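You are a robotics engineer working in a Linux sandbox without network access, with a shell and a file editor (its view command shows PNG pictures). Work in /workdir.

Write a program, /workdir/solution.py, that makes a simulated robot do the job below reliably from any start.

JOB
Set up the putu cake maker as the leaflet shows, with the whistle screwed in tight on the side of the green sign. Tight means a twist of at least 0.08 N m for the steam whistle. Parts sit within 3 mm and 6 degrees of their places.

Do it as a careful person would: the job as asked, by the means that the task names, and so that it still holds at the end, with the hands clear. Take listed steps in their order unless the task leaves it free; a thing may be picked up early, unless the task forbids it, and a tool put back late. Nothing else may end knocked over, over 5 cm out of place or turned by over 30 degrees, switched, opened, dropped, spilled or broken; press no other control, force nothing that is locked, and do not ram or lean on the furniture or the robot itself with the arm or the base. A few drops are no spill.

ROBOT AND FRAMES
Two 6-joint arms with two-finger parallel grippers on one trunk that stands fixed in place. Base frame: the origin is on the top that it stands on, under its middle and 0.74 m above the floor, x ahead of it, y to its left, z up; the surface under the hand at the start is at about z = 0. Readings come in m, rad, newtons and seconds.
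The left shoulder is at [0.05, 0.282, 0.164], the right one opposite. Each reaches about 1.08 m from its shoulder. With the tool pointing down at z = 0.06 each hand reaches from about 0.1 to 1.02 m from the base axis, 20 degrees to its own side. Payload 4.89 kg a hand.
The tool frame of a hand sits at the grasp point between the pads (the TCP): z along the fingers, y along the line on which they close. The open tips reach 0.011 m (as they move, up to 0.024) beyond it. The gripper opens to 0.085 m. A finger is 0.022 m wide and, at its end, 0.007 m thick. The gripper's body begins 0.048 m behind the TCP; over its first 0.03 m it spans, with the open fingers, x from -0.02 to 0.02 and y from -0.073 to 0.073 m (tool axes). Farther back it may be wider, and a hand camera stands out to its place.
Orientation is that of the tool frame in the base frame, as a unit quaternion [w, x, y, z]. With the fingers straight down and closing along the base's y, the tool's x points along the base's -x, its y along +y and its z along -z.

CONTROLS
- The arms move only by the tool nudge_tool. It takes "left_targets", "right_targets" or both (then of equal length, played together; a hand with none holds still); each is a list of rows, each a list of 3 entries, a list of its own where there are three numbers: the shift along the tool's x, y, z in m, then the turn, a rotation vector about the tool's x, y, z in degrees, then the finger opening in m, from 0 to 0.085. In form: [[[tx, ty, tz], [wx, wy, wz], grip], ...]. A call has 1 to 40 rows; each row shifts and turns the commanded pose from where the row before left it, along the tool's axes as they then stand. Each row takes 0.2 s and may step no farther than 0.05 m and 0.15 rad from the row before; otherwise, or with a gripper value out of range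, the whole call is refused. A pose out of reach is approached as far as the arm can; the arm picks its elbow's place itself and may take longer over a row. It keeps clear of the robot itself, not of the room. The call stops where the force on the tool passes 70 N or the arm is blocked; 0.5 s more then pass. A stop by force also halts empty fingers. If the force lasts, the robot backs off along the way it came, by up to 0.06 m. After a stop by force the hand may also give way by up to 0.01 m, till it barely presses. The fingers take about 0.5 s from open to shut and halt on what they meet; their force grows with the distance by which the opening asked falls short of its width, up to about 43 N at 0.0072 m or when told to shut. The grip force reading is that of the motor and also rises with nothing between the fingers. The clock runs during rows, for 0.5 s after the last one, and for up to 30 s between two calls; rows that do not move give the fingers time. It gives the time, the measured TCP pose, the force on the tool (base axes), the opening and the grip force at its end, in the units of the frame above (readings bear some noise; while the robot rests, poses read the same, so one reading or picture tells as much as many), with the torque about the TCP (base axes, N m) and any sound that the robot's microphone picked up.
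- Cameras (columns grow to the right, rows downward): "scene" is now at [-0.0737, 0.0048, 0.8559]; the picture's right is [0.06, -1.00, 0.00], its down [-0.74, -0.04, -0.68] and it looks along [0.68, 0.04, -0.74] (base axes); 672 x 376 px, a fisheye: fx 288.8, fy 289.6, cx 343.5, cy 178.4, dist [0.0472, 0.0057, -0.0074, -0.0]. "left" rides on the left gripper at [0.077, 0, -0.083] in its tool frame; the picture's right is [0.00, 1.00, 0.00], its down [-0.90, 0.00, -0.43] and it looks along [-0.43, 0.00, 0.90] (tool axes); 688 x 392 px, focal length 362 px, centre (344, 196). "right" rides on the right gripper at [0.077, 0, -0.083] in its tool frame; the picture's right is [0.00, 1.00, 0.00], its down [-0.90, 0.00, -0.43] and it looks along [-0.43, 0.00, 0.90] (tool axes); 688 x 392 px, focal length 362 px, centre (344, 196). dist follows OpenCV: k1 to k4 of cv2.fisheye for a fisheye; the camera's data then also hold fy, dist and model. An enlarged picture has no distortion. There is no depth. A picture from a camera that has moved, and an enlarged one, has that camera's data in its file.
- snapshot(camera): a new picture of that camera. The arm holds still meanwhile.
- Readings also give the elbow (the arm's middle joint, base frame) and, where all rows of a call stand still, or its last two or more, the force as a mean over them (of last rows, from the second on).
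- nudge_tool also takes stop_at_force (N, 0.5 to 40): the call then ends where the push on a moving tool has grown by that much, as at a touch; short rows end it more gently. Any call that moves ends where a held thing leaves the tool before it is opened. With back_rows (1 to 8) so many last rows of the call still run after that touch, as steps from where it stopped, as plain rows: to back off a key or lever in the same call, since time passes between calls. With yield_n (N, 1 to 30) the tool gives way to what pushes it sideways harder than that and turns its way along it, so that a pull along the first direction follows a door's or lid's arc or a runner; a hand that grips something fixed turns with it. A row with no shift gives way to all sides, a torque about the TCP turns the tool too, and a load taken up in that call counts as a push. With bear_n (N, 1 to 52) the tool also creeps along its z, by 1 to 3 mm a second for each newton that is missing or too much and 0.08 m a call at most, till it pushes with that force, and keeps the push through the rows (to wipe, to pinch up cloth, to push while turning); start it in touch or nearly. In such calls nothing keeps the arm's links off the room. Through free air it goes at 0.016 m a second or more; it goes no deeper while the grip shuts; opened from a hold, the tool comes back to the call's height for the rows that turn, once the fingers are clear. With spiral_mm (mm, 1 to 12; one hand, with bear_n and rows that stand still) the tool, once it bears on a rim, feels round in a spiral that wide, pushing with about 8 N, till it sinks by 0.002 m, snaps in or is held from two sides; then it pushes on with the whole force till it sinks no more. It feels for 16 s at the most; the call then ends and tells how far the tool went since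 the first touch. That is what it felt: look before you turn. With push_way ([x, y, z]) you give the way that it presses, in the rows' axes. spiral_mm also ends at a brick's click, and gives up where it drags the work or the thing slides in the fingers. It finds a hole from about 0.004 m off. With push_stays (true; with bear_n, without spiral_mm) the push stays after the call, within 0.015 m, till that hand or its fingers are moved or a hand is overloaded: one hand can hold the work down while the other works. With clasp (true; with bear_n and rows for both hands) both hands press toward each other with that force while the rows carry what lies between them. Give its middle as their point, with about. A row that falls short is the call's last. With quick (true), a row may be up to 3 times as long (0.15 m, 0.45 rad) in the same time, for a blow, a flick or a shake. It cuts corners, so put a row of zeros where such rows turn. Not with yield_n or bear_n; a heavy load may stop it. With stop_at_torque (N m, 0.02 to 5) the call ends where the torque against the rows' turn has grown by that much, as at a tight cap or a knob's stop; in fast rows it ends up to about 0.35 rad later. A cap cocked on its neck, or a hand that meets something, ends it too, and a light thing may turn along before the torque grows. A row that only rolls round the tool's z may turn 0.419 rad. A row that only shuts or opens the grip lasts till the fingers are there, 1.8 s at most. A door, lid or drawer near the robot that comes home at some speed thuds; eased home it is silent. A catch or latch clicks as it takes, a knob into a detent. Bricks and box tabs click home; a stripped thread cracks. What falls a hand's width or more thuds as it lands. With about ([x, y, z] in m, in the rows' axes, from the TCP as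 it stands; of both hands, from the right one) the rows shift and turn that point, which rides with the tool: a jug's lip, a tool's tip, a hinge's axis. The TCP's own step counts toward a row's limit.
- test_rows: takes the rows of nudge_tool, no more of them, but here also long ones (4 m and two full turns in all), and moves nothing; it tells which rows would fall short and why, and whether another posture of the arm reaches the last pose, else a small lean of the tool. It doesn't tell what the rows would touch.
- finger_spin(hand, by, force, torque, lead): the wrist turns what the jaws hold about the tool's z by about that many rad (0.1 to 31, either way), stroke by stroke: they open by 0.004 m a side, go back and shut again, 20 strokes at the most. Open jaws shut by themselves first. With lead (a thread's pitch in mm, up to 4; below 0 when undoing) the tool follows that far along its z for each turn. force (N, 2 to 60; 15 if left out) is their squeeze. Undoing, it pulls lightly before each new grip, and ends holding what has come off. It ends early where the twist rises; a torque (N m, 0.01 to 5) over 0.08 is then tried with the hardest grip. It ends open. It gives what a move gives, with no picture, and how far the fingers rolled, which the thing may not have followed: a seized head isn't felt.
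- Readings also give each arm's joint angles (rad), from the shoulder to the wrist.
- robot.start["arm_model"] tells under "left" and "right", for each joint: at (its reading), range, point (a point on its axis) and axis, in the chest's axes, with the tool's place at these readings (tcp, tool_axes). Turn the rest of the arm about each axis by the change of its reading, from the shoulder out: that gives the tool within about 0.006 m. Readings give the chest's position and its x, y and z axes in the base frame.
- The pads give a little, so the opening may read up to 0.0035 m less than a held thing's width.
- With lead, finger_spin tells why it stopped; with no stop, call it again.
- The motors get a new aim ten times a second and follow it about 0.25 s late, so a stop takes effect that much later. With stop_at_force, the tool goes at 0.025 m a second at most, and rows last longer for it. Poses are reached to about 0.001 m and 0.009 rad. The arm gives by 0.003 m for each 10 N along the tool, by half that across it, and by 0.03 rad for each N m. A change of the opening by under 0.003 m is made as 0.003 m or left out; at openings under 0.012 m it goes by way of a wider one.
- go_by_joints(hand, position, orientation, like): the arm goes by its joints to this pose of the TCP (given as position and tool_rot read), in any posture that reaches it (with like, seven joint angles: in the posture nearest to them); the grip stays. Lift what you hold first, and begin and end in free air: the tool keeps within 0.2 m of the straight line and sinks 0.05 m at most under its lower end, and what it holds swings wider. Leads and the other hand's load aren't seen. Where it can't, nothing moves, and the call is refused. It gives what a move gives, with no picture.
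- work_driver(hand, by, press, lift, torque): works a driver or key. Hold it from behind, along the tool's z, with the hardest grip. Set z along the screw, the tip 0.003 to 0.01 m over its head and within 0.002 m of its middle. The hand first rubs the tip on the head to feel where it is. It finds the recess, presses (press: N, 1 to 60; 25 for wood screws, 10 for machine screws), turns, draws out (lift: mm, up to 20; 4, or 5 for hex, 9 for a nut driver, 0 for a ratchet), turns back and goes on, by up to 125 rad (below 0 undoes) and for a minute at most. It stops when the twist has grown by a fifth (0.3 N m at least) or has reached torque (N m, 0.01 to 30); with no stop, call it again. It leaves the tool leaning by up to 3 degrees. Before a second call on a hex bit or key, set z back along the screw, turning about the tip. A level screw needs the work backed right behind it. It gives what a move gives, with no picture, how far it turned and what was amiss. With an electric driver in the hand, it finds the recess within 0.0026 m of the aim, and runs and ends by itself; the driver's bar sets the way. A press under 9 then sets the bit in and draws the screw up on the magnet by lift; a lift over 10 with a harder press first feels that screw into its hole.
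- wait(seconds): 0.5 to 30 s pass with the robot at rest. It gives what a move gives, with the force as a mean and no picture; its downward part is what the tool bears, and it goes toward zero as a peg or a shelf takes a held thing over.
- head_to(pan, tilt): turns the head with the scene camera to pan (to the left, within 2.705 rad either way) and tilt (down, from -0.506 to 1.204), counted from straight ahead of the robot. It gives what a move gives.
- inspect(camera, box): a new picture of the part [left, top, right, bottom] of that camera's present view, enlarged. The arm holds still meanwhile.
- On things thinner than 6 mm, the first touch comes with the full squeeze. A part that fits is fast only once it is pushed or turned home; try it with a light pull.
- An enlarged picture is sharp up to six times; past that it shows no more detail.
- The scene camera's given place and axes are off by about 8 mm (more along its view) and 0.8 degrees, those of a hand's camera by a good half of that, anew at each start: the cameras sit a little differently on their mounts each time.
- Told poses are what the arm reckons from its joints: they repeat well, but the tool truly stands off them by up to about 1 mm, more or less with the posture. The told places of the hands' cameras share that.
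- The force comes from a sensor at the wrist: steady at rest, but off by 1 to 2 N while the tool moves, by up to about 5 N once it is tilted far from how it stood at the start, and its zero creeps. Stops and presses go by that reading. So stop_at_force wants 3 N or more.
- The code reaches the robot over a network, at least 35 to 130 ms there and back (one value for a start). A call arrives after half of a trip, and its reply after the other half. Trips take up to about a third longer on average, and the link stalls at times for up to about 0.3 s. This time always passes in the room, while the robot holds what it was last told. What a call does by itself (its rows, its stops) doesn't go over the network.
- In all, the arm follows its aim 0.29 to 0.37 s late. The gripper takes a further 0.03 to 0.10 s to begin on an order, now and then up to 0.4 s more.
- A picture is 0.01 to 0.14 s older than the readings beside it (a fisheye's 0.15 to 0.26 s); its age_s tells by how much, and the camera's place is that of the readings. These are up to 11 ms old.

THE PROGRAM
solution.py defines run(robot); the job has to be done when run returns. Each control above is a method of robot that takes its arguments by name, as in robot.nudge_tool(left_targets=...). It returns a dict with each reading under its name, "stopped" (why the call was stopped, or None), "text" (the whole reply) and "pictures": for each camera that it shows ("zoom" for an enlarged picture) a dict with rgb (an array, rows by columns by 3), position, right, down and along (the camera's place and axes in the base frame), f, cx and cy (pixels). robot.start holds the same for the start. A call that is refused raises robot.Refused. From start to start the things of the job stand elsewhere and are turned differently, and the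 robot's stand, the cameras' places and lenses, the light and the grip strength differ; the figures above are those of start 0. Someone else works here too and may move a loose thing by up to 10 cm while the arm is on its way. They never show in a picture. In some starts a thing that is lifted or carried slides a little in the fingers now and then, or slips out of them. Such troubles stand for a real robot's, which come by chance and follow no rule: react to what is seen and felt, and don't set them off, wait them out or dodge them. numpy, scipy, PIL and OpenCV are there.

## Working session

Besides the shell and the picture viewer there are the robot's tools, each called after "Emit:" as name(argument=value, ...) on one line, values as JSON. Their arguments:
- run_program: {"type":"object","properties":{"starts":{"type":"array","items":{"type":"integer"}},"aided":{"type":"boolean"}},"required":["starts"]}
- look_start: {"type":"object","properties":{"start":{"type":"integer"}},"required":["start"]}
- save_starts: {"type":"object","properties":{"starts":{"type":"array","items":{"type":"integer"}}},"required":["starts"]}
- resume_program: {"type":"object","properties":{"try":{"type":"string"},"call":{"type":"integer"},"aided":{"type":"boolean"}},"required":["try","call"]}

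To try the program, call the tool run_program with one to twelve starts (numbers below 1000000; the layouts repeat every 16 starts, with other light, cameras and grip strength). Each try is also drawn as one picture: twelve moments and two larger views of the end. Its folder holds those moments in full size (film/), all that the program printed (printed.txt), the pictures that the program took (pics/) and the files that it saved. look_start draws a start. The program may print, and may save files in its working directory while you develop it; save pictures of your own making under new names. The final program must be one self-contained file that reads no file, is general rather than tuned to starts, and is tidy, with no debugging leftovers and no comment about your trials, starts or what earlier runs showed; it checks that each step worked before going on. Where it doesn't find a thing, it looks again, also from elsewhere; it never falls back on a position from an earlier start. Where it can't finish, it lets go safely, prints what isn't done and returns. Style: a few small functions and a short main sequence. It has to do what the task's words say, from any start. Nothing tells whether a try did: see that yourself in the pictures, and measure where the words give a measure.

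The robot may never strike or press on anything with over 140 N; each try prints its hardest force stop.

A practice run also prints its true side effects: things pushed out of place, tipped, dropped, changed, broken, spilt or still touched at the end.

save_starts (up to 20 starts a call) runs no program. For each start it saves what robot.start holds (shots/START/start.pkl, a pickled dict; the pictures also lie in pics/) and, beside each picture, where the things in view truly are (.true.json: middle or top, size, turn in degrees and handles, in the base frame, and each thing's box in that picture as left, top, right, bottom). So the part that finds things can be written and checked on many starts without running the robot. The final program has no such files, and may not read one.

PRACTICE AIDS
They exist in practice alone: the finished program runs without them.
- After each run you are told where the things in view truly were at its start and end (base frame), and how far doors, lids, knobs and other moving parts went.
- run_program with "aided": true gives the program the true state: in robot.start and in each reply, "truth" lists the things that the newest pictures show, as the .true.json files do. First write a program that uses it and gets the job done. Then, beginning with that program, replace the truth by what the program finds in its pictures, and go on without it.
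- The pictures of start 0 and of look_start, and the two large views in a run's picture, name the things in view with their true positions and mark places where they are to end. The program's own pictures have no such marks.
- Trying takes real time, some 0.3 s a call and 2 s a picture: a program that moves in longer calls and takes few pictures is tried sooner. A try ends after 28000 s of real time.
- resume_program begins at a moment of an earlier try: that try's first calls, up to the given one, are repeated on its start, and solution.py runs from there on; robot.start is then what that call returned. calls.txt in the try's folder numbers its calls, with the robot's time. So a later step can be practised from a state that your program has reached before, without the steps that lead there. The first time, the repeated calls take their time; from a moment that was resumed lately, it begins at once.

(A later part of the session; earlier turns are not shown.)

```bash
cd /workdir && cat src/c_view* src/d_arm*
```

```text
# ---------------------------------------------------------------- pictures

def sample(image, pixels):
    """The image's values between its pixels; zero outside of it."""
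    at = np.ascontiguousarray(pixels, np.float32).reshape(len(pixels), -1, 2)
    return cv2.remap(image, at, None, cv2.INTER_LINEAR).reshape(pixels.shape[:-1] + image.shape[2:])


def edginess(slopes, across):
    """How steeply the colours change in this direction, and how much that is like an edge (0 to 1)."""
    (xx, xy, yy), (nx, ny) = np.moveaxis(slopes, -1, 0), np.moveaxis(across, -1, 0)
    steep, faint = np.maximum(xx * nx * nx + 2 * xy * nx * ny + yy * ny * ny, 0), 3.0
    return np.sqrt(steep), np.maximum(4 * steep - 3 * (xx + yy), 0) / (xx + yy + faint ** 2)


class View:
    """A picture, the pose of the camera that took it, and the things that may stand in its way."""
    BEARINGS = np.arange(12) * np.pi / 12

    def __init__(self, rgb, camera, f, centre, covers=(), known=()):
        self.rgb, self.camera, self.f, self.centre = rgb, camera, f, np.array(centre)
        self.eye, self.size, self.covers, self.known = camera[:3, 3], np.array(rgb.shape[1::-1]), list(covers), known
        smooth = cv2.GaussianBlur(rgb.astype(np.float32), (0, 0), 0.7)
        dx, dy = (cv2.Sobel(smooth, -1, *order, scale=1 / 8) for order in ((1, 0), (0, 1)))
        self.warmth = np.log((smooth[..., 0] + 8) / (smooth[..., 2] + 8))
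        self.glare = smooth[..., 0] > 248
        self.slopes = np.dstack([(dx * dx).mean(2), (dx * dy).mean(2), (dy * dy).mean(2)])
        for thing in known:
            points, along = thing.outline(self.eye)
            ends = np.stack([self.pixels(points + s * along) for s in (-0.5, 0.5)], 1)[self.shows(points)]
            cv2.polylines(self.slopes, np.int32(ends.round()), False, 0, int(2 + 3 * MM * self.scale(thing.middle)))

    def among(self, things):
        view = copy(self)
        view.covers = self.covers + list(things)
        return view

    def besides(self, things):
        """The view without the edges that these things account for."""
        return View(self.rgb, self.camera, self.f, self.centre, self.covers + things, things)

    def reduced(self, factor):
        factor = min(factor, 1)
        rgb = cv2.resize(self.rgb, None, fx=factor, fy=factor, interpolation=cv2.INTER_AREA)
        return View(rgb, self.camera, self.f * factor, (self.centre + 0.5) * factor - 0.5, self.covers, self.known)

    def pixels(self, points):
        local = (points - self.eye) @ self.camera[:3, :3]
        return self.centre + self.f * local[..., :2] / np.maximum(local[..., 2:], 1e-3)

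    def on_level(self, pixels, height):
        """The points at this height that these pixels show."""
        rays = np.insert((pixels - self.centre) / self.f, 2, 1, -1) @ self.camera[:3, :3].T
        return self.eye + rays * (height - self.eye[2]) / np.minimum(rays[..., 2:], -1e-3)

    def scale(self, point):
        """Pixels per m at this point."""
        return self.f / max((point - self.eye) @ self.camera[:3, 2], 0.05)

    def shows(self, points, but=None):
        at = self.pixels(points)
        shown = ((at > 2) & (at < self.size - 3)).all(1)
        nearer = points + 3 * MM * (self.eye - points) / norm(self.eye - points, axis=1, keepdims=True)
        for cover in self.covers:
            if cover.shape is not but:
                shown[shown] = ~cover.hides(self.eye, nearer[shown])
        return shown

    def colours(self, points):
        return sample(self.rgb, self.pixels(points)).astype(float)

    def across(self, points, along):
        """The direction across each edge, in the picture."""
        step = self.pixels(points + 0.1 * along) - self.pixels(points)
        return step[:, ::-1] * [-1, 1] / np.maximum(norm(step, axis=1, keepdims=True), 1e-9)

    def outline(self, thing):
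        """The points of the thing's outline that show, the directions across it, and how nearly that is enough."""
        points, along = thing.outline(self.eye)
        shown, lengths = self.shows(points), norm(along, axis=1)
        enough = min(lengths[shown].sum() / np.clip(0.4 * lengths.sum(), 0.01, 0.22), 1)
        return points[shown], self.across(points[shown], along[shown]), enough

    def nearest_edges(self, points, across, reach):
        """For each point, how many pixels off the picture's edge lies, and how clear that edge is."""
        steps = np.linspace(-1, 1, 2 * int(min(1.5 * reach + 2, 24)) + 1) * (1.5 * reach + 2)
        at = self.pixels(points)[:, None] + steps[:, None] * across[:, None]
        steep, clear = edginess(sample(self.slopes, at), across[:, None])
        before, here, after = steep[:, :-2], steep[:, 1:-1], steep[:, 2:]
        clear = clear[:, 1:-1] * ((here > before) & (here >= after))
        off = steps[1:-1] + (steps[1] - steps[0]) * np.clip(
            (after - before) / np.maximum(4 * here - 2 * before - 2 * after, 1e-9), -0.5, 0.5)
        best = np.arange(len(points)), (clear * np.sqrt(here) * np.exp(-(off / reach) ** 2)).argmax(1)
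        return off[best], clear[best]

    @cached_property
    def edge_maps(self):
        """For each of the bearings, where edges lie across it."""
        return np.float32([edginess(self.slopes, np.float32(level(a)[:2]))[1] for a in self.BEARINGS])

    @cached_property
    def wide_edge_maps(self):
        wide = np.array([cv2.GaussianBlur(cv2.dilate(m, np.ones((2, 2))), (3, 3), 0) for m in self.edge_maps])
        wide[:, [0, -1]] = wide[:, :, [0, -1]] = 0
        return wide

    def tinted(self, tint):
        """Where the picture has this tint, or is too bright to tell."""
        return np.float32((self.warmth > tint[0]) & (self.warmth < tint[1]) | self.glare)

    def cells(self, points, shifts):
        """The row and the column in which each point lies after each shift."""
        x, y, z = (np.float32(shifts @ axis)[:, None] + np.float32((points - self.eye) @ axis)
                   for axis in self.camera[:3, :3].T)
        z = np.float32(self.f) / np.maximum(z, 0.01)
        u, v = (np.clip(a * z + np.float32(c + 1), 0, int(n) - 1).astype(np.int32)
                for a, c, n in zip((x, y), self.centre, self.size))
        return v, u

    def matches(self, thing, shifts):
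        """Roughly how well the thing's outline and tint fit, for each of these shifts."""
        points, along = thing.outline(self.eye)
        points, along = (a[np.linspace(0, len(a) - 1, 80).astype(int)] for a in (points, along))
        maps = np.round(heading(self.across(points, along)) / self.BEARINGS[1]).astype(int) % len(self.BEARINGS)
        tinted = self.tinted(thing.shape.tint)[self.cells(carried(thing.pose, thing.shape.core[:16]), shifts)]
        return self.wide_edge_maps[(maps, *self.cells(points, shifts))].mean(1) * np.minimum(tinted.mean(1) / 0.6, 1)

    def ground(self, pixels):
        """The points just above the board, or the lid, that these pixels show."""
        points = self.on_level(pixels, 13 * MM)
        for lid in [thing for thing in self.known if LID.solids[0] in thing.shape.solids]:
            above = self.on_level(pixels, lid.pose[2, 3] + MM)
            points = np.where(LID.solids[0].distance(lid.local(above))[:, None] < 10 * MM, above, points)
        return points

    def strange_places(self):
        """Places on the table where strong edges run all ways, as around a small part. The clearest comes first."""
        columns, lines = (np.arange(1, n, 3) for n in self.size)
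        ground = self.ground(grid(columns, lines))
        plain = self.shows(ground, but=BOARD) & (TABLE.distance(ground * [1, 1, 0]) < MM)
        plain = cv2.resize(np.uint8(plain).reshape(len(columns), -1).T, self.size, interpolation=cv2.INTER_NEAREST)
        strong = np.minimum((self.slopes[..., 0] + self.slopes[..., 2]) / 12 ** 2, 1) * cv2.erode(plain, np.ones((7, 7)))
        blur = 12 * MM * self.scale(self.on_level(self.centre, 0))
        near = np.array([cv2.GaussianBlur(m * strong, (0, 0), blur) for m in self.edge_maps])
        mixed = np.sqrt(near * np.roll(near, len(near) // 2, 0)).mean(0)
        peaks = np.argwhere((mixed == cv2.dilate(mixed, np.ones((int(4 * blur),) * 2))) & (mixed > 0.022))
        return self.ground(np.float64(peaks[np.argsort(-mixed[tuple(peaks.T)]), ::-1]))


def rated(views, thing):
    """The thing, scored by the share of its outline that lies on edges, in the direction where that is least.

    It scores less if little of it is in view, or if it has the wrong tint."""
    found, whole, tinted, most = np.zeros(1), 5, [np.zeros(1)], 0
    for view in views:
        points, across, enough = view.outline(thing)
        core = carried(thing.pose, thing.shape.core)
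        if len(points) > 7:
            width = max(1.0, 0.3 * MM * view.scale(thing.middle))
            off, clear = view.nearest_edges(points, across, width)
            weights = np.cos(heading(across)[:, None] - View.BEARINGS) ** 2
            found, whole = found + clear * np.exp(-(off / width) ** 2 / 2) @ weights, whole + weights.sum(0)
            most = max(most, enough)
            tinted.append(sample(view.tinted(thing.shape.tint), view.pixels(core))[view.shows(core)])
    score = np.min(found / whole) * most * min(1, np.concatenate(tinted).mean() / 0.45)
    return Thing(thing.shape, thing.pose, score)


def refine(views, thing, reach, shift, turn, rounds=8):
    """The thing, moved till its outline lies on the pictures' edges.

    Edges are taken from as far as reach at first. The pose is expected to be off by about shift and turn."""
    moved, stiffness = np.zeros(6), 1 / np.square(np.r_[shift * np.ones(3), turn * np.ones(3)])
    for k in range(rounds):
        A, b = np.diag(stiffness), -moved * stiffness
        for view in views:
            points, across, _ = view.outline(thing)
            if len(points) > 7:
                first = max(reach * view.scale(thing.middle), 1.2)
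                width = first * (1.2 / first) ** min(1, k / (rounds - 3))
                off, clear = view.nearest_edges(points, across, width)
                slope = np.stack([((view.pixels(points + 1e-5 * e) - view.pixels(points)) * across).sum(1)
                                  for e in (X, Y, Z)], 1) / 1e-5
                J = np.c_[slope, np.cross(points - thing.middle, slope)]
                weight = clear / (1 + (1.5 * off / width) ** 2) ** 2 / width ** 2
                A, b = A + J.T * weight @ J, b + J.T @ (weight * off)
        step = np.linalg.solve(A, b)
        thing, moved = Thing(thing.shape, shifted(turned(thing.pose, step[3:], thing.middle), step[:3])), moved + step
    return rated(views, thing)


def best(things):
    return max(things, key=lambda thing: thing.score)


def search(views, guesses, shifts, step, shift, turn, tries):
    """The best fit that comes of trying each guess at each of the shifts, which lie a step apart."""
    coarse = [view.reduced(2 / step / view.scale(guesses[0].middle)) for view in views]
    scores = np.array([sum(view.matches(guess, shifts) for view in coarse) for guess in guesses])
    fits, least = [], 0.6 * scores.max()
    while len(fits) < tries and (not fits or scores.max() > least):
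        k, at = np.unravel_index(scores.argmax(), scores.shape)
        scores[k, norm(shifts - shifts[at], axis=1) < 2.5 * step] = 0
        guess = Thing(guesses[k].shape, shifted(guesses[k].pose, shifts[at]))
        fits.append(refine(views, guess, 1.2 * step, shift, turn, 10))
    return best(fits)


def track(view, guesses, shifts, step, shift, turn):
    """The best fit of a thing that is most likely still as first guessed."""
    return best([refine([view], guesses[0], step, shift, turn), search([view], guesses, shifts, step, shift, turn, 2)])


def around(reach, step):
    """Level shifts, as far as this."""
    steps = np.arange(-reach, reach + step / 2, step)
    shifts = grid(steps, steps, [0])
    return shifts[norm(shifts, axis=1) < reach + step / 2]


def polish(view, part):
    """The best fit that comes of jogging the part's pose and refining it again."""
    for _ in range(3):
        jogs = [turned(part.pose, s * 9 * DEG * part.pose[:3, k], part.middle) for k in (0, 1) for s in (-1, 1)]
        jogs += [shifted(part.pose, s * 0.02 * (view.eye - part.middle)) for s in (-1, 1)]
        better = best(refine([view], Thing(part.shape, jog), 2.5 * MM, 5 * MM, 0.2) for jog in jogs)
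        if better.score < part.score + 0.02:
            break
        part = better
    return part


def identify(view, place, shapes=PARTS, reach=0.04):
    """The small part that best fits the picture near this place on the ground, however it stands or lies."""
    fits, ray = [], (view.eye - place) / (view.eye - place)[2]
    for shape in shapes:
        turns = [spin @ pose(turn=tilt * DEG * Y) for tilt in TILTS[shape] for spin in spins(16 if tilt % 180 else 1)]
        guesses = [Thing(shape, turn @ pose(-shape.middle)) for turn in turns]
        guesses = [Thing(shape, shifted(g.pose, place - g.skin[:, 2].min() * ray)) for g in guesses]
        upright, other = (search([view], some, around(reach, 2 * MM), 2 * MM, 5 * MM, 0.2, tries)
                          for some, tries in ((guesses[:1], 2), (guesses[1:], 3)))
        fits.append(other if other.score > upright.score + 0.05 else upright)
    return polish(view, best(fits))


# ---------------------------------------------------------------- arms

DOWN, OPEN = pose(turn=np.pi * Y), 0.085


class Arm:
    """One arm: its readings, its links, its moves and its camera."""

    def __init__(self, robot, side):
        self.robot, self.side, self.sign = robot, side, 1 if side == "left" else -1
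        self.base = np.add(robot.start["arm_model"][side]["point"][0], robot.start["chest position"])
        self.home = pose((0.36, 0.286 * self.sign, 0.58), 15 * DEG * Y) @ DOWN
        self.opening, self.load, self.grip, self.limit = OPEN, None, 0, np.pi
        self.read(robot.start)
        told = robot.start["pictures"][side]
        camera = pose(told["position"], turn_of(np.c_[told["right"], told["down"], told["along"]]))
        self.mount = inverse(self.tool) @ camera

    def read(self, reply):
        w, *xyz = reply[f"{self.side}_tool_rot"]
        self.tool = pose(reply[f"{self.side}_position"], Rotation.from_quat([*xyz, w]).as_rotvec())
        self.width, self.force = reply[f"{self.side}_grip_width"], np.array(reply[f"{self.side}_ft_force"])
        return reply["stopped"]

    @property
    def held(self):
        return Thing(self.load.shape, self.tool @ self.load.pose)

    def swing(self, tool):
        """How far outward the arm swings at its base for this pose of the tool."""
        out = carried(tool, -0.242 * Z) - self.base
        return self.sign * heading(out) + np.arcsin(0.134 / max(norm(out[:2]), 0.134))

    def free_swing(self, thing):
        """How far outward the arm can swing before its shoulder meets the thing."""
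        return next((swing - 2 * DEG for swing in np.arange(-60, 180, 2) * DEG
                     if thing.distance(self.base + 0.158 * level(self.sign * (swing - np.pi / 2))) < 0.066), np.pi)

    def stow(self, swing):
        """If the arm's home lies beyond this swing, moves it in and high up, out of the other arm's way."""
        if self.swing(self.home) > swing:
            wrist = self.base + 0.22 * level(self.sign * (swing - np.arcsin(0.134 / 0.22))) + 0.72 * Z
            self.home = pose(wrist, -70 * DEG * Y) @ DOWN @ pose(0.242 * Z)

    def posture(self, tool):
        """The links and the wrist's roll for this pose of the tool; no links if it is out of reach."""
        along = tool[:3, 2]
        wrist = tool[:3, 3] - 0.242 * along
        left = level(self.sign * self.swing(tool) + np.pi / 2)
        inward, link = -self.sign * left, unit(np.cross(along, left))
        bend = wrist - 0.1 * link
        span = bend - 0.134 * inward - self.base
        roll = np.arctan2(tool[:3, 1] @ link, -tool[:3, 0] @ link)
        if norm((wrist - self.base)[:2]) < 0.17 or not 0.2 < norm(span) < 0.805 or self.swing(tool) > self.limit:
            return None, roll
        first = (0.425 ** 2 - 0.392 ** 2 + span @ span) / (2 * norm(span))
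        elbow = self.base + first * unit(span) + np.sqrt(0.425 ** 2 - first ** 2) * unit(np.cross(span, left))
        return Rods((self.base - 0.1 * Z, self.base, 0.07), (self.base, self.base + 0.158 * inward, 0.056),
                    (self.base + 0.138 * inward, elbow + 0.138 * inward, 0.055),
                    (elbow + 0.14 * inward, elbow + 0.02 * inward, 0.06), (elbow, self.base + span, 0.045),
                    (self.base + span, bend, 0.048), (bend, wrist, 0.048), (wrist, wrist + 0.08 * along, 0.048)), roll

    def burden(self, tool, opening, load=None):
        """The hand and its load, with the tool at this pose."""
        return [Thing(hand(round(opening, 3)), tool)] + ([Thing(load.shape, tool @ load.pose)] if load else [])

    def body(self, tool):
        """The hand, its load and the links, with the tool at this pose."""
        links = self.posture(tool)[0]
        return self.burden(tool, self.width, self.load) + ([Thing(Shape("arm", [links]), pose())] if links else [])

    def strain(self, tool):
        """How far the tool is out of the range where the arm works with ease."""
        wrist = tool[..., :2, 3] - 0.242 * tool[..., :2, 2]
        return 3 * np.maximum(np.abs(norm(wrist - self.base[:2], axis=-1) - 0.42) - 0.08, 0)

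    def stance(self, tool):
        """The tool's place, lean and yaw, with the yaw counted the way round that the wrist can go."""
        tilt, bearing = lean(-Z, tool[:3, 2]), heading(tool[:3, 3] - 0.242 * tool[:3, 2] - self.base)
        yaw, guess = heading(-(pose(turn=-tilt) @ tool)[:3, 0]), bearing - self.posture(tool)[1]
        return np.r_[tool[:3, 3], tilt, guess + (yaw - guess + np.pi) % (2 * np.pi) - np.pi]

    def glide(self, *poses, step=0.04):
        """Poses at short steps along straight lines, from just after the first of these to the last."""
        stances, path = [self.stance(T) for T in poses], []
        for a, b in zip(stances, stances[1:]):
            change = b - a
            count = int(max(norm(change[:3]) / step, (norm(change[3:6]) + abs(change[6])) / 0.13)) + 1
            path += [pose(s[:3], s[3:6]) @ pose(turn=s[6] * Z) @ DOWN for s in np.linspace(a, b, count + 1)[1:]]
        return path

    def rows(self, path):
        steps = [inverse(a) @ b for a, b in zip([self.tool] + path, path)]
        return [[step[:3, 3].tolist(), (turn_of(step) / DEG).tolist(), float(self.opening)] for step in steps]

    def reaches(self, path):
        sparse = path[::-1][::len(path) // 40 + 1][::-1]
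        try:
            reply = self.robot.test_rows(**{f"{self.side}_targets": self.rows(sparse)})
        except self.robot.Refused:
            return False
        return "every row is in reach" in reply["text"]

    def nudge(self, rows, **options):
        return self.read(self.robot.nudge_tool(**{f"{self.side}_targets": rows}, **options))

    def follow(self, path):
        """Runs along the path and comes to rest."""
        rows = self.rows(path + path[-1:])
        for first in range(0, len(rows), 40):
            if stopped := self.nudge(rows[first:first + 40]):
                raise Trouble(f"the {self.side} arm was stopped: {stopped}")

    def move(self, goal, step=0.04):
        self.follow(self.glide(self.tool, goal, step=step))

    def feel(self, goal, step, force):
        """Moves to the goal, but stops at a touch. Returns why it stopped, if it did."""
        return self.nudge(self.rows(self.glide(self.tool, goal, step=step)), stop_at_force=force)

    def wiggle(self, way):
        """Presses lightly this way and feels round till the load sinks."""
        self.nudge(self.rows([self.tool]), bear_n=8, spiral_mm=3, push_way=(way @ self.tool[:3, :3]).tolist())

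    def spin(self):
        """Gives what is between the fingers one turn inward. Returns whether it has come tight."""
        reply = self.robot.finger_spin(hand=self.side, by=2 * np.pi, force=20, torque=0.13, lead=1.5)
        return "torque asked for" in (self.read(reply) or "")

    def set_fingers(self, opening):
        self.opening = min(max(opening, 0), OPEN)
        self.nudge([[[0, 0, 0], [0, 0, 0], float(self.opening)]] * 2)

    def picture(self, about=None, size=None):
        """What the camera sees: all of it, or enlarged to show this much around a point."""
        camera = self.tool @ self.mount
        if about is None:
            taken = self.robot.snapshot(camera=self.side)["pictures"][self.side]
        else:
            x, y, z = carried(inverse(camera), about)
            frame = np.array([688, 392])
            half = frame / 2 * np.clip(362 * size / z / frame[1], 1 / 6, 1)
            middle = np.clip(frame / 2 + 362 * np.array([x, y]) / z, half, frame - half)
            corners = np.r_[middle - half, middle + half].round().astype(int).tolist()
            taken = self.robot.inspect(camera=self.side, box=corners)["pictures"]["zoom"]
        whole, *rest = self.body(self.tool)
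        covers = [Thing(Shape("fingers", whole.shape.solids[:6]), self.tool)] + rest
        return View(taken["rgb"], camera, taken["f"], (taken["cx"] - 0.5, taken["cy"] - 0.5), covers)

    def calibrate(self):
        """Finds where the camera truly sits on its mount, from how it sees the finger pads."""
        self.set_fingers(0.045)
        view = self.picture(carried(self.tool, 12 * MM * Z), 0.075)
        view.covers = []
        across = np.arange(-14, 14, 0.8)
        shifts = grid(across, across, np.arange(-24, 24, 2)) * MM @ view.camera[:3, :3].T
        seen = search([view], [Thing(pads(self.width), self.tool)], shifts, 0.8 * MM, 12 * MM, 0.01, 6)
        self.set_fingers(OPEN)
        if seen.score < 0.6:
            raise Trouble(f"the {self.side} finger pads don't show clearly")
        self.mount = inverse(seen.pose) @ view.camera
```

```bash
cd /workdir && cat src/e_bench* src/f_survey* src/g_plan*
```

```text
# ---------------------------------------------------------------- moving among things

def between(a, b, wide=0.04):
    """The gap between two things, as long as it isn't wide."""
    gaps = [wide]
    if norm(a.middle - b.middle) < a.shape.radius + b.shape.radius + wide:
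        for skin, other in (a.skin, b), (b.skin, a):
            near = skin[norm(skin - other.middle, axis=1) < other.shape.radius + wide]
            gaps.append(other.distance(near).min(initial=wide))
    return min(gaps)


def clearance(arm, obstacles, opening, load, tool):
    """How far the arm stays clear with its tool at this pose; below zero where it can't be."""
    links, roll = arm.posture(tool)
    if links is None or abs(roll) > 2.95:
        return -1
    burden, obstacles = arm.burden(tool, opening, load), obstacles + [MAST]
    gap = 5 * (min((t.distance(links.centres) - links.radii).min() for t in obstacles + burden[1:]) - 6 * MM)
    return gap if gap < 0 else min(gap, *(between(a, b) for a in burden for b in obstacles + [TABLE]))


class Bench:
    """The things on the table, as last seen, and the two arms among them."""
    ATTITUDES = np.array([pose(turn=tilt * DEG * way[:3, 0]) @ spin @ DOWN for tilt in (0, 25, 50)
                          for way in spins(8 if tilt else 1) for spin in spins(8)])

    def __init__(self, robot):
        self.arms = [Arm(robot, "left"), Arm(robot, "right")]
        self.things, self.maker, self.filled = [], None, []
        self.mishaps, self.dice, self.dead_ends = 0, np.random.default_rng(0), []

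    def varied(self, costs):
        """The costs, jumbled after mishaps so that the next try goes another way."""
        return costs + 0.4 * self.mishaps * self.dice.random(len(costs))

    def doubt(self, arm, tool):
        """A cost for how often the arm has found no way to a posture like this."""
        wrists = [carried(goal, -0.24 * Z) for other, goal in self.dead_ends if other is arm]
        return 3 * sum(norm((carried(tool, -0.28 * Z) - wrist)[:2]) < 0.05 for wrist in wrists)

    def all(self, *shapes):
        return [thing for thing in self.things if thing.shape in shapes]

    def set_filled(self, seats):
        """Takes note of which seats on the lid hold their parts."""
        self.filled, self.maker.shape = seats, assembled(seats)
        for arm in self.arms:
            arm.limit = arm.free_swing(self.maker)

    def holder(self):
        return next((arm for arm in self.arms if arm.load), None)

    def other(self, arm):
        return self.arms[arm is self.arms[0]]

    def without(self, thing):
        return [other for other in self.things if other is not thing]

    def obstacles(self, arm, but=None):
        """What the arm has to keep clear of once the other arm is at home."""
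        other = self.other(arm)
        return self.without(but) + other.body(other.home)

    def routes(self, arm, goal):
        """Ways to the goal, in legs: up, across and down."""
        low = [min(t.skin[:, 2].min() for t in arm.burden(T, arm.opening, arm.load)) for T in (arm.tool, goal)]
        direct = [0] if norm((goal - arm.tool)[:2, 3]) < 0.03 else []
        for hub, height in product((None, 0.3, 0.45), direct + [0.11, 0.15, 0.2, 0.25, 0.31]):
            first, last = (shifted(T, max(height - z, 0) * Z) for T, z in zip((arm.tool, goal), low))
            via = [shifted(DOWN, [hub, (first[1, 3] + last[1, 3]) / 2, max(first[2, 3], last[2, 3])])] if hub else []
            yield [(arm.tool, first), (first, *via, last), (last, goal)]

    def travel(self, arm, goal):
        """Takes the arm to the goal by the first route that is clear. The other arm makes way."""
        other = self.other(arm)
        if goal is not arm.home:
            self.park(other)
        gap = partial(clearance, arm, self.things + other.body(other.tool), max(arm.width, arm.opening), arm.load)
        ends = (arm.tool, min(gap(arm.tool), 15 * MM) - 3 * MM), (goal, max(min(gap(goal), 15 * MM) - 3 * MM, MM))

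        def clear(tool):
            """Near its ends, the route may come as close to things as they do."""
            return gap(tool) > min(20 * MM, *(need + 0.15 * norm((tool - end)[:2, 3]) for end, need in ends))

        for route in self.routes(arm, goal):
            legs = [arm.glide(*leg) for leg in route]
            path = [T for leg in legs for T in leg + leg[-1:] * (len(leg) > 1)]
            if all(map(clear, path)) and arm.reaches(path):
                return arm.follow(path)
        self.dead_ends.append((arm, goal))
        raise Trouble(f"the {arm.side} arm has no clear way")

    def park(self, arm):
        if apart(arm.tool, arm.home)[0] > 0.02:
            self.travel(arm, arm.home)

    def face(self, point, distance, side=Z):
        """Brings a camera to look at the point from about that side. Returns its arm."""
        options, costs = list(product(self.arms, self.ATTITUDES)), []
        obstacles = {arm: self.obstacles(arm) for arm in self.arms}
        for k, (arm, attitude) in enumerate(options):
            camera = attitude @ arm.mount
            tool = shifted(attitude, point - carried(camera, distance * Z))
            options[k] = arm, tool
            costs.append(3 * angle(-camera[:3, 2], side) + 0.4 * apart(tool, DOWN)[1] + arm.strain(tool) + bool(arm.load))

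        def surcharge(k):
            arm, tool = options[k]
            if clearance(arm, obstacles[arm], OPEN, arm.load, tool) < 0.03:
                return np.inf
            covers = [t for t in obstacles[arm] + arm.body(tool)[1:] + [MAST] if t.distance(point) > 15 * MM]
            eye, near = (tool @ arm.mount)[:3, 3], point + 0.04 * around(1, 1) + 0.04 * unit(side)
            return 6 * np.any([thing.hides(eye, near) for thing in covers], 0).mean()

        for k, _ in islice(by_cost(self.varied(np.array(costs)), surcharge), 6):
            with suppress(Trouble):
                self.travel(*options[k])
                return options[k][0]
        raise Trouble("no camera gets a view")

    def picture(self, arm, about=None, size=None):
        other = self.other(arm)
        return arm.picture(about, size).among(other.body(other.tool))


# ---------------------------------------------------------------- finding things

FOUND = 0.35
SPOTS = np.insert([(0.2, -0.15), (0.38, 0.22), (0.38, -0.4), (0.42, -0.1), (0.2, 0.2), (0.22, -0.42), (0.55, -0.4),
                   (0.4, 0.45), (0.1, -0.05), (0.4, -0.62)], 2, 0, 1)
# How high a large thing's origin is, how it may be turned (degrees), and its range in x and in y.
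WHERE = {BOARD: ([0], range(-105, -74), (0.2, 0.5), (-0.4, 0.2)),
         LEAFLET: ([0], range(-110, -69, 2), (0.5, 0.8), (-0.5, 0.5)),
         LID: ([0.024], range(0, 180, 4), (0.05, 0.65), (-0.55, 0.4)),
         BOILER: ([0.087], range(0, 180, 4), (0.05, 0.6), (-0.55, 0.4))}


def find_large(bench, views, shape, heights, yaws, xs, ys):
    """Finds a large thing that stands about level. Adds views from elsewhere as long as it doesn't show."""
    middle, give = [np.mean(xs), np.mean(ys), heights[0]], np.array([1, 1, 1 if heights[0] else 0.01])
    others = [thing for thing in bench.things if thing.shape is not shape]
    guesses = [Thing(shape, pose(middle, yaw * DEG * Z)) for yaw in yaws]
    shifts = grid(np.arange(*xs, 8 * MM), np.arange(*ys, 8 * MM), heights) - middle
    for spot in SPOTS[:7]:
        if len(views) > 1:
            thing = search([view.besides(others) for view in views], guesses, shifts, 8 * MM,
                           12 * MM * give, 0.05 * give[[2, 2, 0]], 8)
            if thing.score > FOUND:
                return thing
        views.append(bench.picture(bench.face(spot, 0.55)))
    raise Trouble(f"the {shape.name} isn't in sight")


def find_again(bench, view, thing):
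    """Finds a large thing that has been moved or has fallen."""
    (x, y, z), yaw, views = thing.pose[:3, 3], heading(thing.pose[:3, 0]) / DEG, [view]
    heights, turn = ([0.024, 0.06, 0.097], 90) if thing.shape is LID else ([z], 24)
    thing.pose = find_large(bench, views, thing.shape, heights, yaw + np.arange(-turn, turn, 4),
                            (x - 0.14, x + 0.14), (y - 0.14, y + 0.14)).pose
    if thing.shape is LID:
        turn_to_hole(views, thing)


def turn_to_hole(views, lid):
    """Gives the lid the one of its two turns that has the whistle's hole where the pictures show a dark spot."""
    def darkness(turn):
        rim, middle = (carried(turn, ring(radius, 0, 0, WHISTLE_HOLE)[0]) for radius in (9, 2))
        return sum(np.log((np.median(view.colours(rim)) + 8) / (np.median(view.colours(middle)) + 8))
                   for view in views if view.shows(rim).all())
    lid.pose = max(lid.pose @ spins(2), key=darkness)


def turn_to_sign(bench):
    """Looks at the boiler's long walls till the green sign shows, and gives it the turn that agrees."""
    boiler, wall = bench.maker, grid(np.arange(-75, 76, 3), [-55], np.arange(-52, -20, 2)) * MM
    for slope in (0.6, 0.6, 1.0, 1.0):
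        sign = carried(boiler.pose, wall)
        arm = bench.face(sign.mean(0), 0.35, Z - slope * boiler.pose[:3, 1])
        view = bench.picture(arm).among(bench.things)
        red, green, blue = view.colours(sign)[view.shows(sign)].T
        if np.sum(green > 1.15 * np.maximum(red, blue) + 3) > 0.2 * len(green) + 30:
            return
        boiler.pose = boiler.pose @ pose(turn=np.pi * Z)
    raise Trouble("the green sign isn't in sight")


def measure(bench, boiler):
    """Fits the boiler's pose closely, as the lid will hide it."""
    arm = bench.face(boiler.pose[:3, 3], 0.3)
    views = [bench.picture(arm, carried(boiler.pose, x * X), 0.16).among(bench.without(boiler)) for x in (-0.08, 0.08)]
    fit = best(refine(views, Thing(BOILER, shifted(boiler.pose, z * MM * Z)), 3 * MM, 5 * MM, 0.03) for z in (-3, 0, 3))
    if fit.score < FOUND:
        raise Trouble("the boiler is no longer where it was")
    boiler.pose = fit.pose


def gone(bench, view, thing):
    """Whether the view shows the thing's place without the thing."""
    view = view.among(bench.without(thing))
    return view.outline(thing)[2] == 1 and refine([view], thing, 2 * MM, 2 * MM, 0.03).score < FOUND


def scan(bench, spot, side=Z):
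    """Looks down at a spot and brings up to date which small parts lie around it."""
    arm = bench.face(spot, 0.48, side)
    whole, tried = bench.picture(arm), []
    feet = np.array([arm.base for arm in bench.arms] + [MAST.middle])

    def within(place, reach):
        return norm((place - spot)[:2]) < reach and norm((place - feet)[:, :2], axis=1).min() > 0.105

    for part in bench.all(*PARTS):
        if within(part.middle, 0.25) and gone(bench, whole, part):
            if not recheck(bench, bench.picture(arm, part.middle, 0.14), part):
                bench.things.remove(part)
    while len(tried) < 16:
        fresh = [place for place in whole.besides(bench.things).strange_places()
                 if within(place, 0.3) and all(norm(place - old) > 0.025 for old in tried)]
        if not fresh:
            return
        tried.append(fresh[0])
        view = bench.picture(arm, fresh[0] + 0.02 * unit(whole.eye - fresh[0]), 0.14)
        part = identify(view.besides(bench.things), fresh[0])
        free = all(between(part, old) > (-4 if old.shape in PARTS else -9) * MM for old in bench.things)
        if part.score > FOUND and within(part.middle, 0.35) and free:
            bench.things.append(part)


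def look_again(bench, spot):
    """Brings up to date what is known of all things around a spot."""
    view = bench.picture(bench.face(spot, 0.48))
    for thing in [bench.maker, *bench.all(LID)]:
        if gone(bench, view, thing):
            find_again(bench, view, thing)
    scan(bench, spot)


def survey(bench):
    """Finds everything on the table."""
    bench.things, views = [], [bench.picture(arm) for arm in bench.arms]
    views.append(bench.picture(bench.face(SPOTS[0], 0.55)))
    for shape, where in WHERE.items():
        bench.things.append(find_large(bench, views, shape, *where))
    board, _, lid, boiler = bench.things
    turn_to_hole(views, lid)
    for x in (0.28, 0, -0.28):
        scan(bench, carried(board.pose, [x, 0.03, 0]))
    bench.maker = boiler


def recheck(bench, view, thing, reach=15 * MM, likely=()):
    """Fits the thing's pose anew, starting also from other likely poses. Returns whether it is still about there."""
    others, step = bench.without(thing), max(2 * MM, thing.shape.radius / 60)
    guesses, turn = [Thing(thing.shape, T) for T in (*likely, thing.pose)], 0.1 if thing.shape in PARTS else 0.02
    fit = track(view.among(others), guesses, around(reach, step), step, 4 * MM, turn)
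    if thing.shape in PARTS and fit.score < 0.45:
        place = view.on_level(view.pixels(thing.middle), thing.skin[:, 2].min())
        fit = best([polish(view.among(others), fit), identify(view.besides(others), place, [thing.shape], 0.03)])
    thing.pose, thing.score = (fit if fit.score > FOUND else thing).pose, fit.score
    return fit.score > FOUND


# ---------------------------------------------------------------- planning

@dataclass(eq=False)
class Seat:
    """Where a part belongs: its place on a thing, how deep it goes in and how far short of that it may be let go."""
    shape: Shape
    place: np.ndarray
    depth: float
    short: float
    on: Thing
    turns: np.ndarray

    @property
    def poses(self):
        return self.on.pose @ pose(self.place) @ self.turns

    def offset(self, part):
        return self.on.local(part.middle) - self.place - part.shape.middle

    def holds(self, part):
        """Whether the part is in the seat, as far as a picture can tell."""
        slack = 2 if self.shape is WHISTLE else 1
        return np.all(np.abs(self.offset(part)) < np.array([2.5, 2.5, 4]) * MM * slack) and (
            apart(self.poses, part.pose)[1].min() < 10 * DEG * slack)


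@dataclass(eq=False)
class Grasp:
    """The tool's pose in a part's frame, and the part's width there."""
    pose: np.ndarray
    width: float
    cost: float = 0.0


# How high up a part is gripped, how wide it is there, how far the tips may reach past that point (mm), and a cost.
GRIPS = {LID: [(14, 22, 10, 0)], WHISTLE: [(47, 19, 14, 0)], NOZZLE: [(33.75, 45, 11, 0)],
         STRAINER: [(11, 27, 5.5, 0), (1, 37, 7, 0.2), (17, 27, 4, 1.5)], MOULD: [(45, 38, 18, 0), (15, 38, 18, 0)]}
BACK, ROOM = pose(-0.08 * Z), 14 * MM


@lru_cache(maxsize=None)
def grasps(shape):
    """All ways to grip a round part across its axis."""
    found, axis = [], pose(KNOB * MM * Y * (shape is LID))
    for (height, width, bite, cost), less, slant in product(GRIPS[shape], (0, 2.5, 6, 10), range(-165, 181, 15)):
        G = pose(height * MM * Z, slant * DEG * Y) @ DOWN @ pose(((bite - less) * MM - tip(width * MM)) * Z)
        if bite - less >= 3 and between(Thing(hand((width + 2) * MM), axis @ G), Thing(shape, pose())) > 0.6 * MM:
            found += [Grasp(axis @ spin @ G, width * MM, cost + 2 * less / bite) for spin in spins(24)]
    return found


def awkwardness(arm, tools):
    """A cost for each pose of the tool: for its lean, its turn and its reach."""
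    tilt = np.arccos(np.clip(-tools[:, 2, 2], -1, 1))
    cost = 0.5 * tilt + 1.5 * tilt ** 2 + 0.1 * (1 + tools[:, 0, 0]) + arm.strain(tools)
    return np.where(tilt < 64 * DEG, cost, np.inf)


class Planner:
    """Weighs up grasps and ways to put a part down, as things stand now."""

    def __init__(self, bench, part=None):
        self.bench, self.known = bench, {}
        self.obstacles = {arm: bench.obstacles(arm, part) for arm in bench.arms}

    def risk(self, arm, tool, opening, load=None):
        """A cost for how near the arm comes to things at this pose and on its ways to and from it."""
        key = arm, opening, (tool.round(4) + 0).tobytes()
            gap = partial(clearance, arm, self.obstacles[arm], opening)
            ways = [(None, tool @ BACK)] + [(load if z > 0.03 else None, shifted(tool, z * Z)) for z in (0.012, 0.04, 0.1)]
            fits = abs(arm.posture(tool)[1]) < 2.6 and gap(None, tool) > 0.8 * MM
            least = min(gap(*way) for way in ways) if fits else 0
            self.known[key] = max(12 * MM / least - 1, 0) + self.bench.doubt(arm, tool) if least > 2 * MM else np.inf

    def way(self, arm, grasp, seat):
        """The number of the best of the seat's poses for a part held like this, and its cost."""
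        tools, load = pose(seat.short * Z) @ seat.poses @ grasp.pose, Thing(seat.shape, inverse(grasp.pose))
        ways = by_cost(awkwardness(arm, tools), lambda k: self.risk(arm, tools[k], grasp.width + 8 * MM, load))
        return next(ways, (None, np.inf))

    def grasp(self, part, seat):
        """The arm and the grasp that best take the part to the seat, if any does."""
        choices = grasps(part.shape)
        tools = part.pose @ np.array([grasp.pose for grasp in choices])
        upright = (-seat.poses[:, 2] @ inverse(part.pose) @ tools[:, :, 2].T).max(0)
        extra = [grasp.cost for grasp in choices] + np.where(upright > np.cos(64 * DEG), 2 * (1 - upright), np.inf)
        options = list(product(self.bench.arms, range(len(choices))))

        def surcharge(k):
            arm, n = options[k]
            risk = self.risk(arm, tools[n], choices[n].width + ROOM)
            return risk + self.way(arm, choices[n], seat)[1] if risk < np.inf else risk

        costs = np.concatenate([awkwardness(arm, tools) + extra for arm in self.bench.arms])
        for k, _ in by_cost(self.bench.varied(costs), surcharge):
            return options[k][0], choices[options[k][1]]
        return None


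def resting_places(bench, part):
    """Free places on the board where the part can be stood, or laid more upright than it is."""
    board, = bench.all(BOARD)
    spots = grid(np.arange(-380, 381, 20), np.arange(-120, 121, 20), [12]) * MM
    above = carried(board.pose, spots) + 0.04 * Z
    others = [t for t in bench.without(part) if t is not board] + [Thing(Shape("stands", BOARD.solids[1:]), board.pose)]
    room = np.min([thing.distance(above) + 0.03 * (thing.shape in PARTS) for thing in others], 0)
    merit = np.minimum(room, 0.085) - 0.2 * norm(above - [0.4, -0.05, 0.05], axis=1)
    for tilt in [0] + [t for t in RESTS[part.shape] if t < angle(part.axis, Z) / DEG - 20]:
        lying = pose(turn=tilt * DEG * Y) @ pose(-part.shape.middle)
        lying = shifted(lying, -Thing(part.shape, lying).skin[:, 2].min() * Z)
        turns = (spins(12 if tilt else 1)[:, None] @ lying @ spins(24)).reshape(-1, 4, 4)
        yield Seat(part.shape, spots[merit.argmax()], 0, 3 * MM, board, turns)
```

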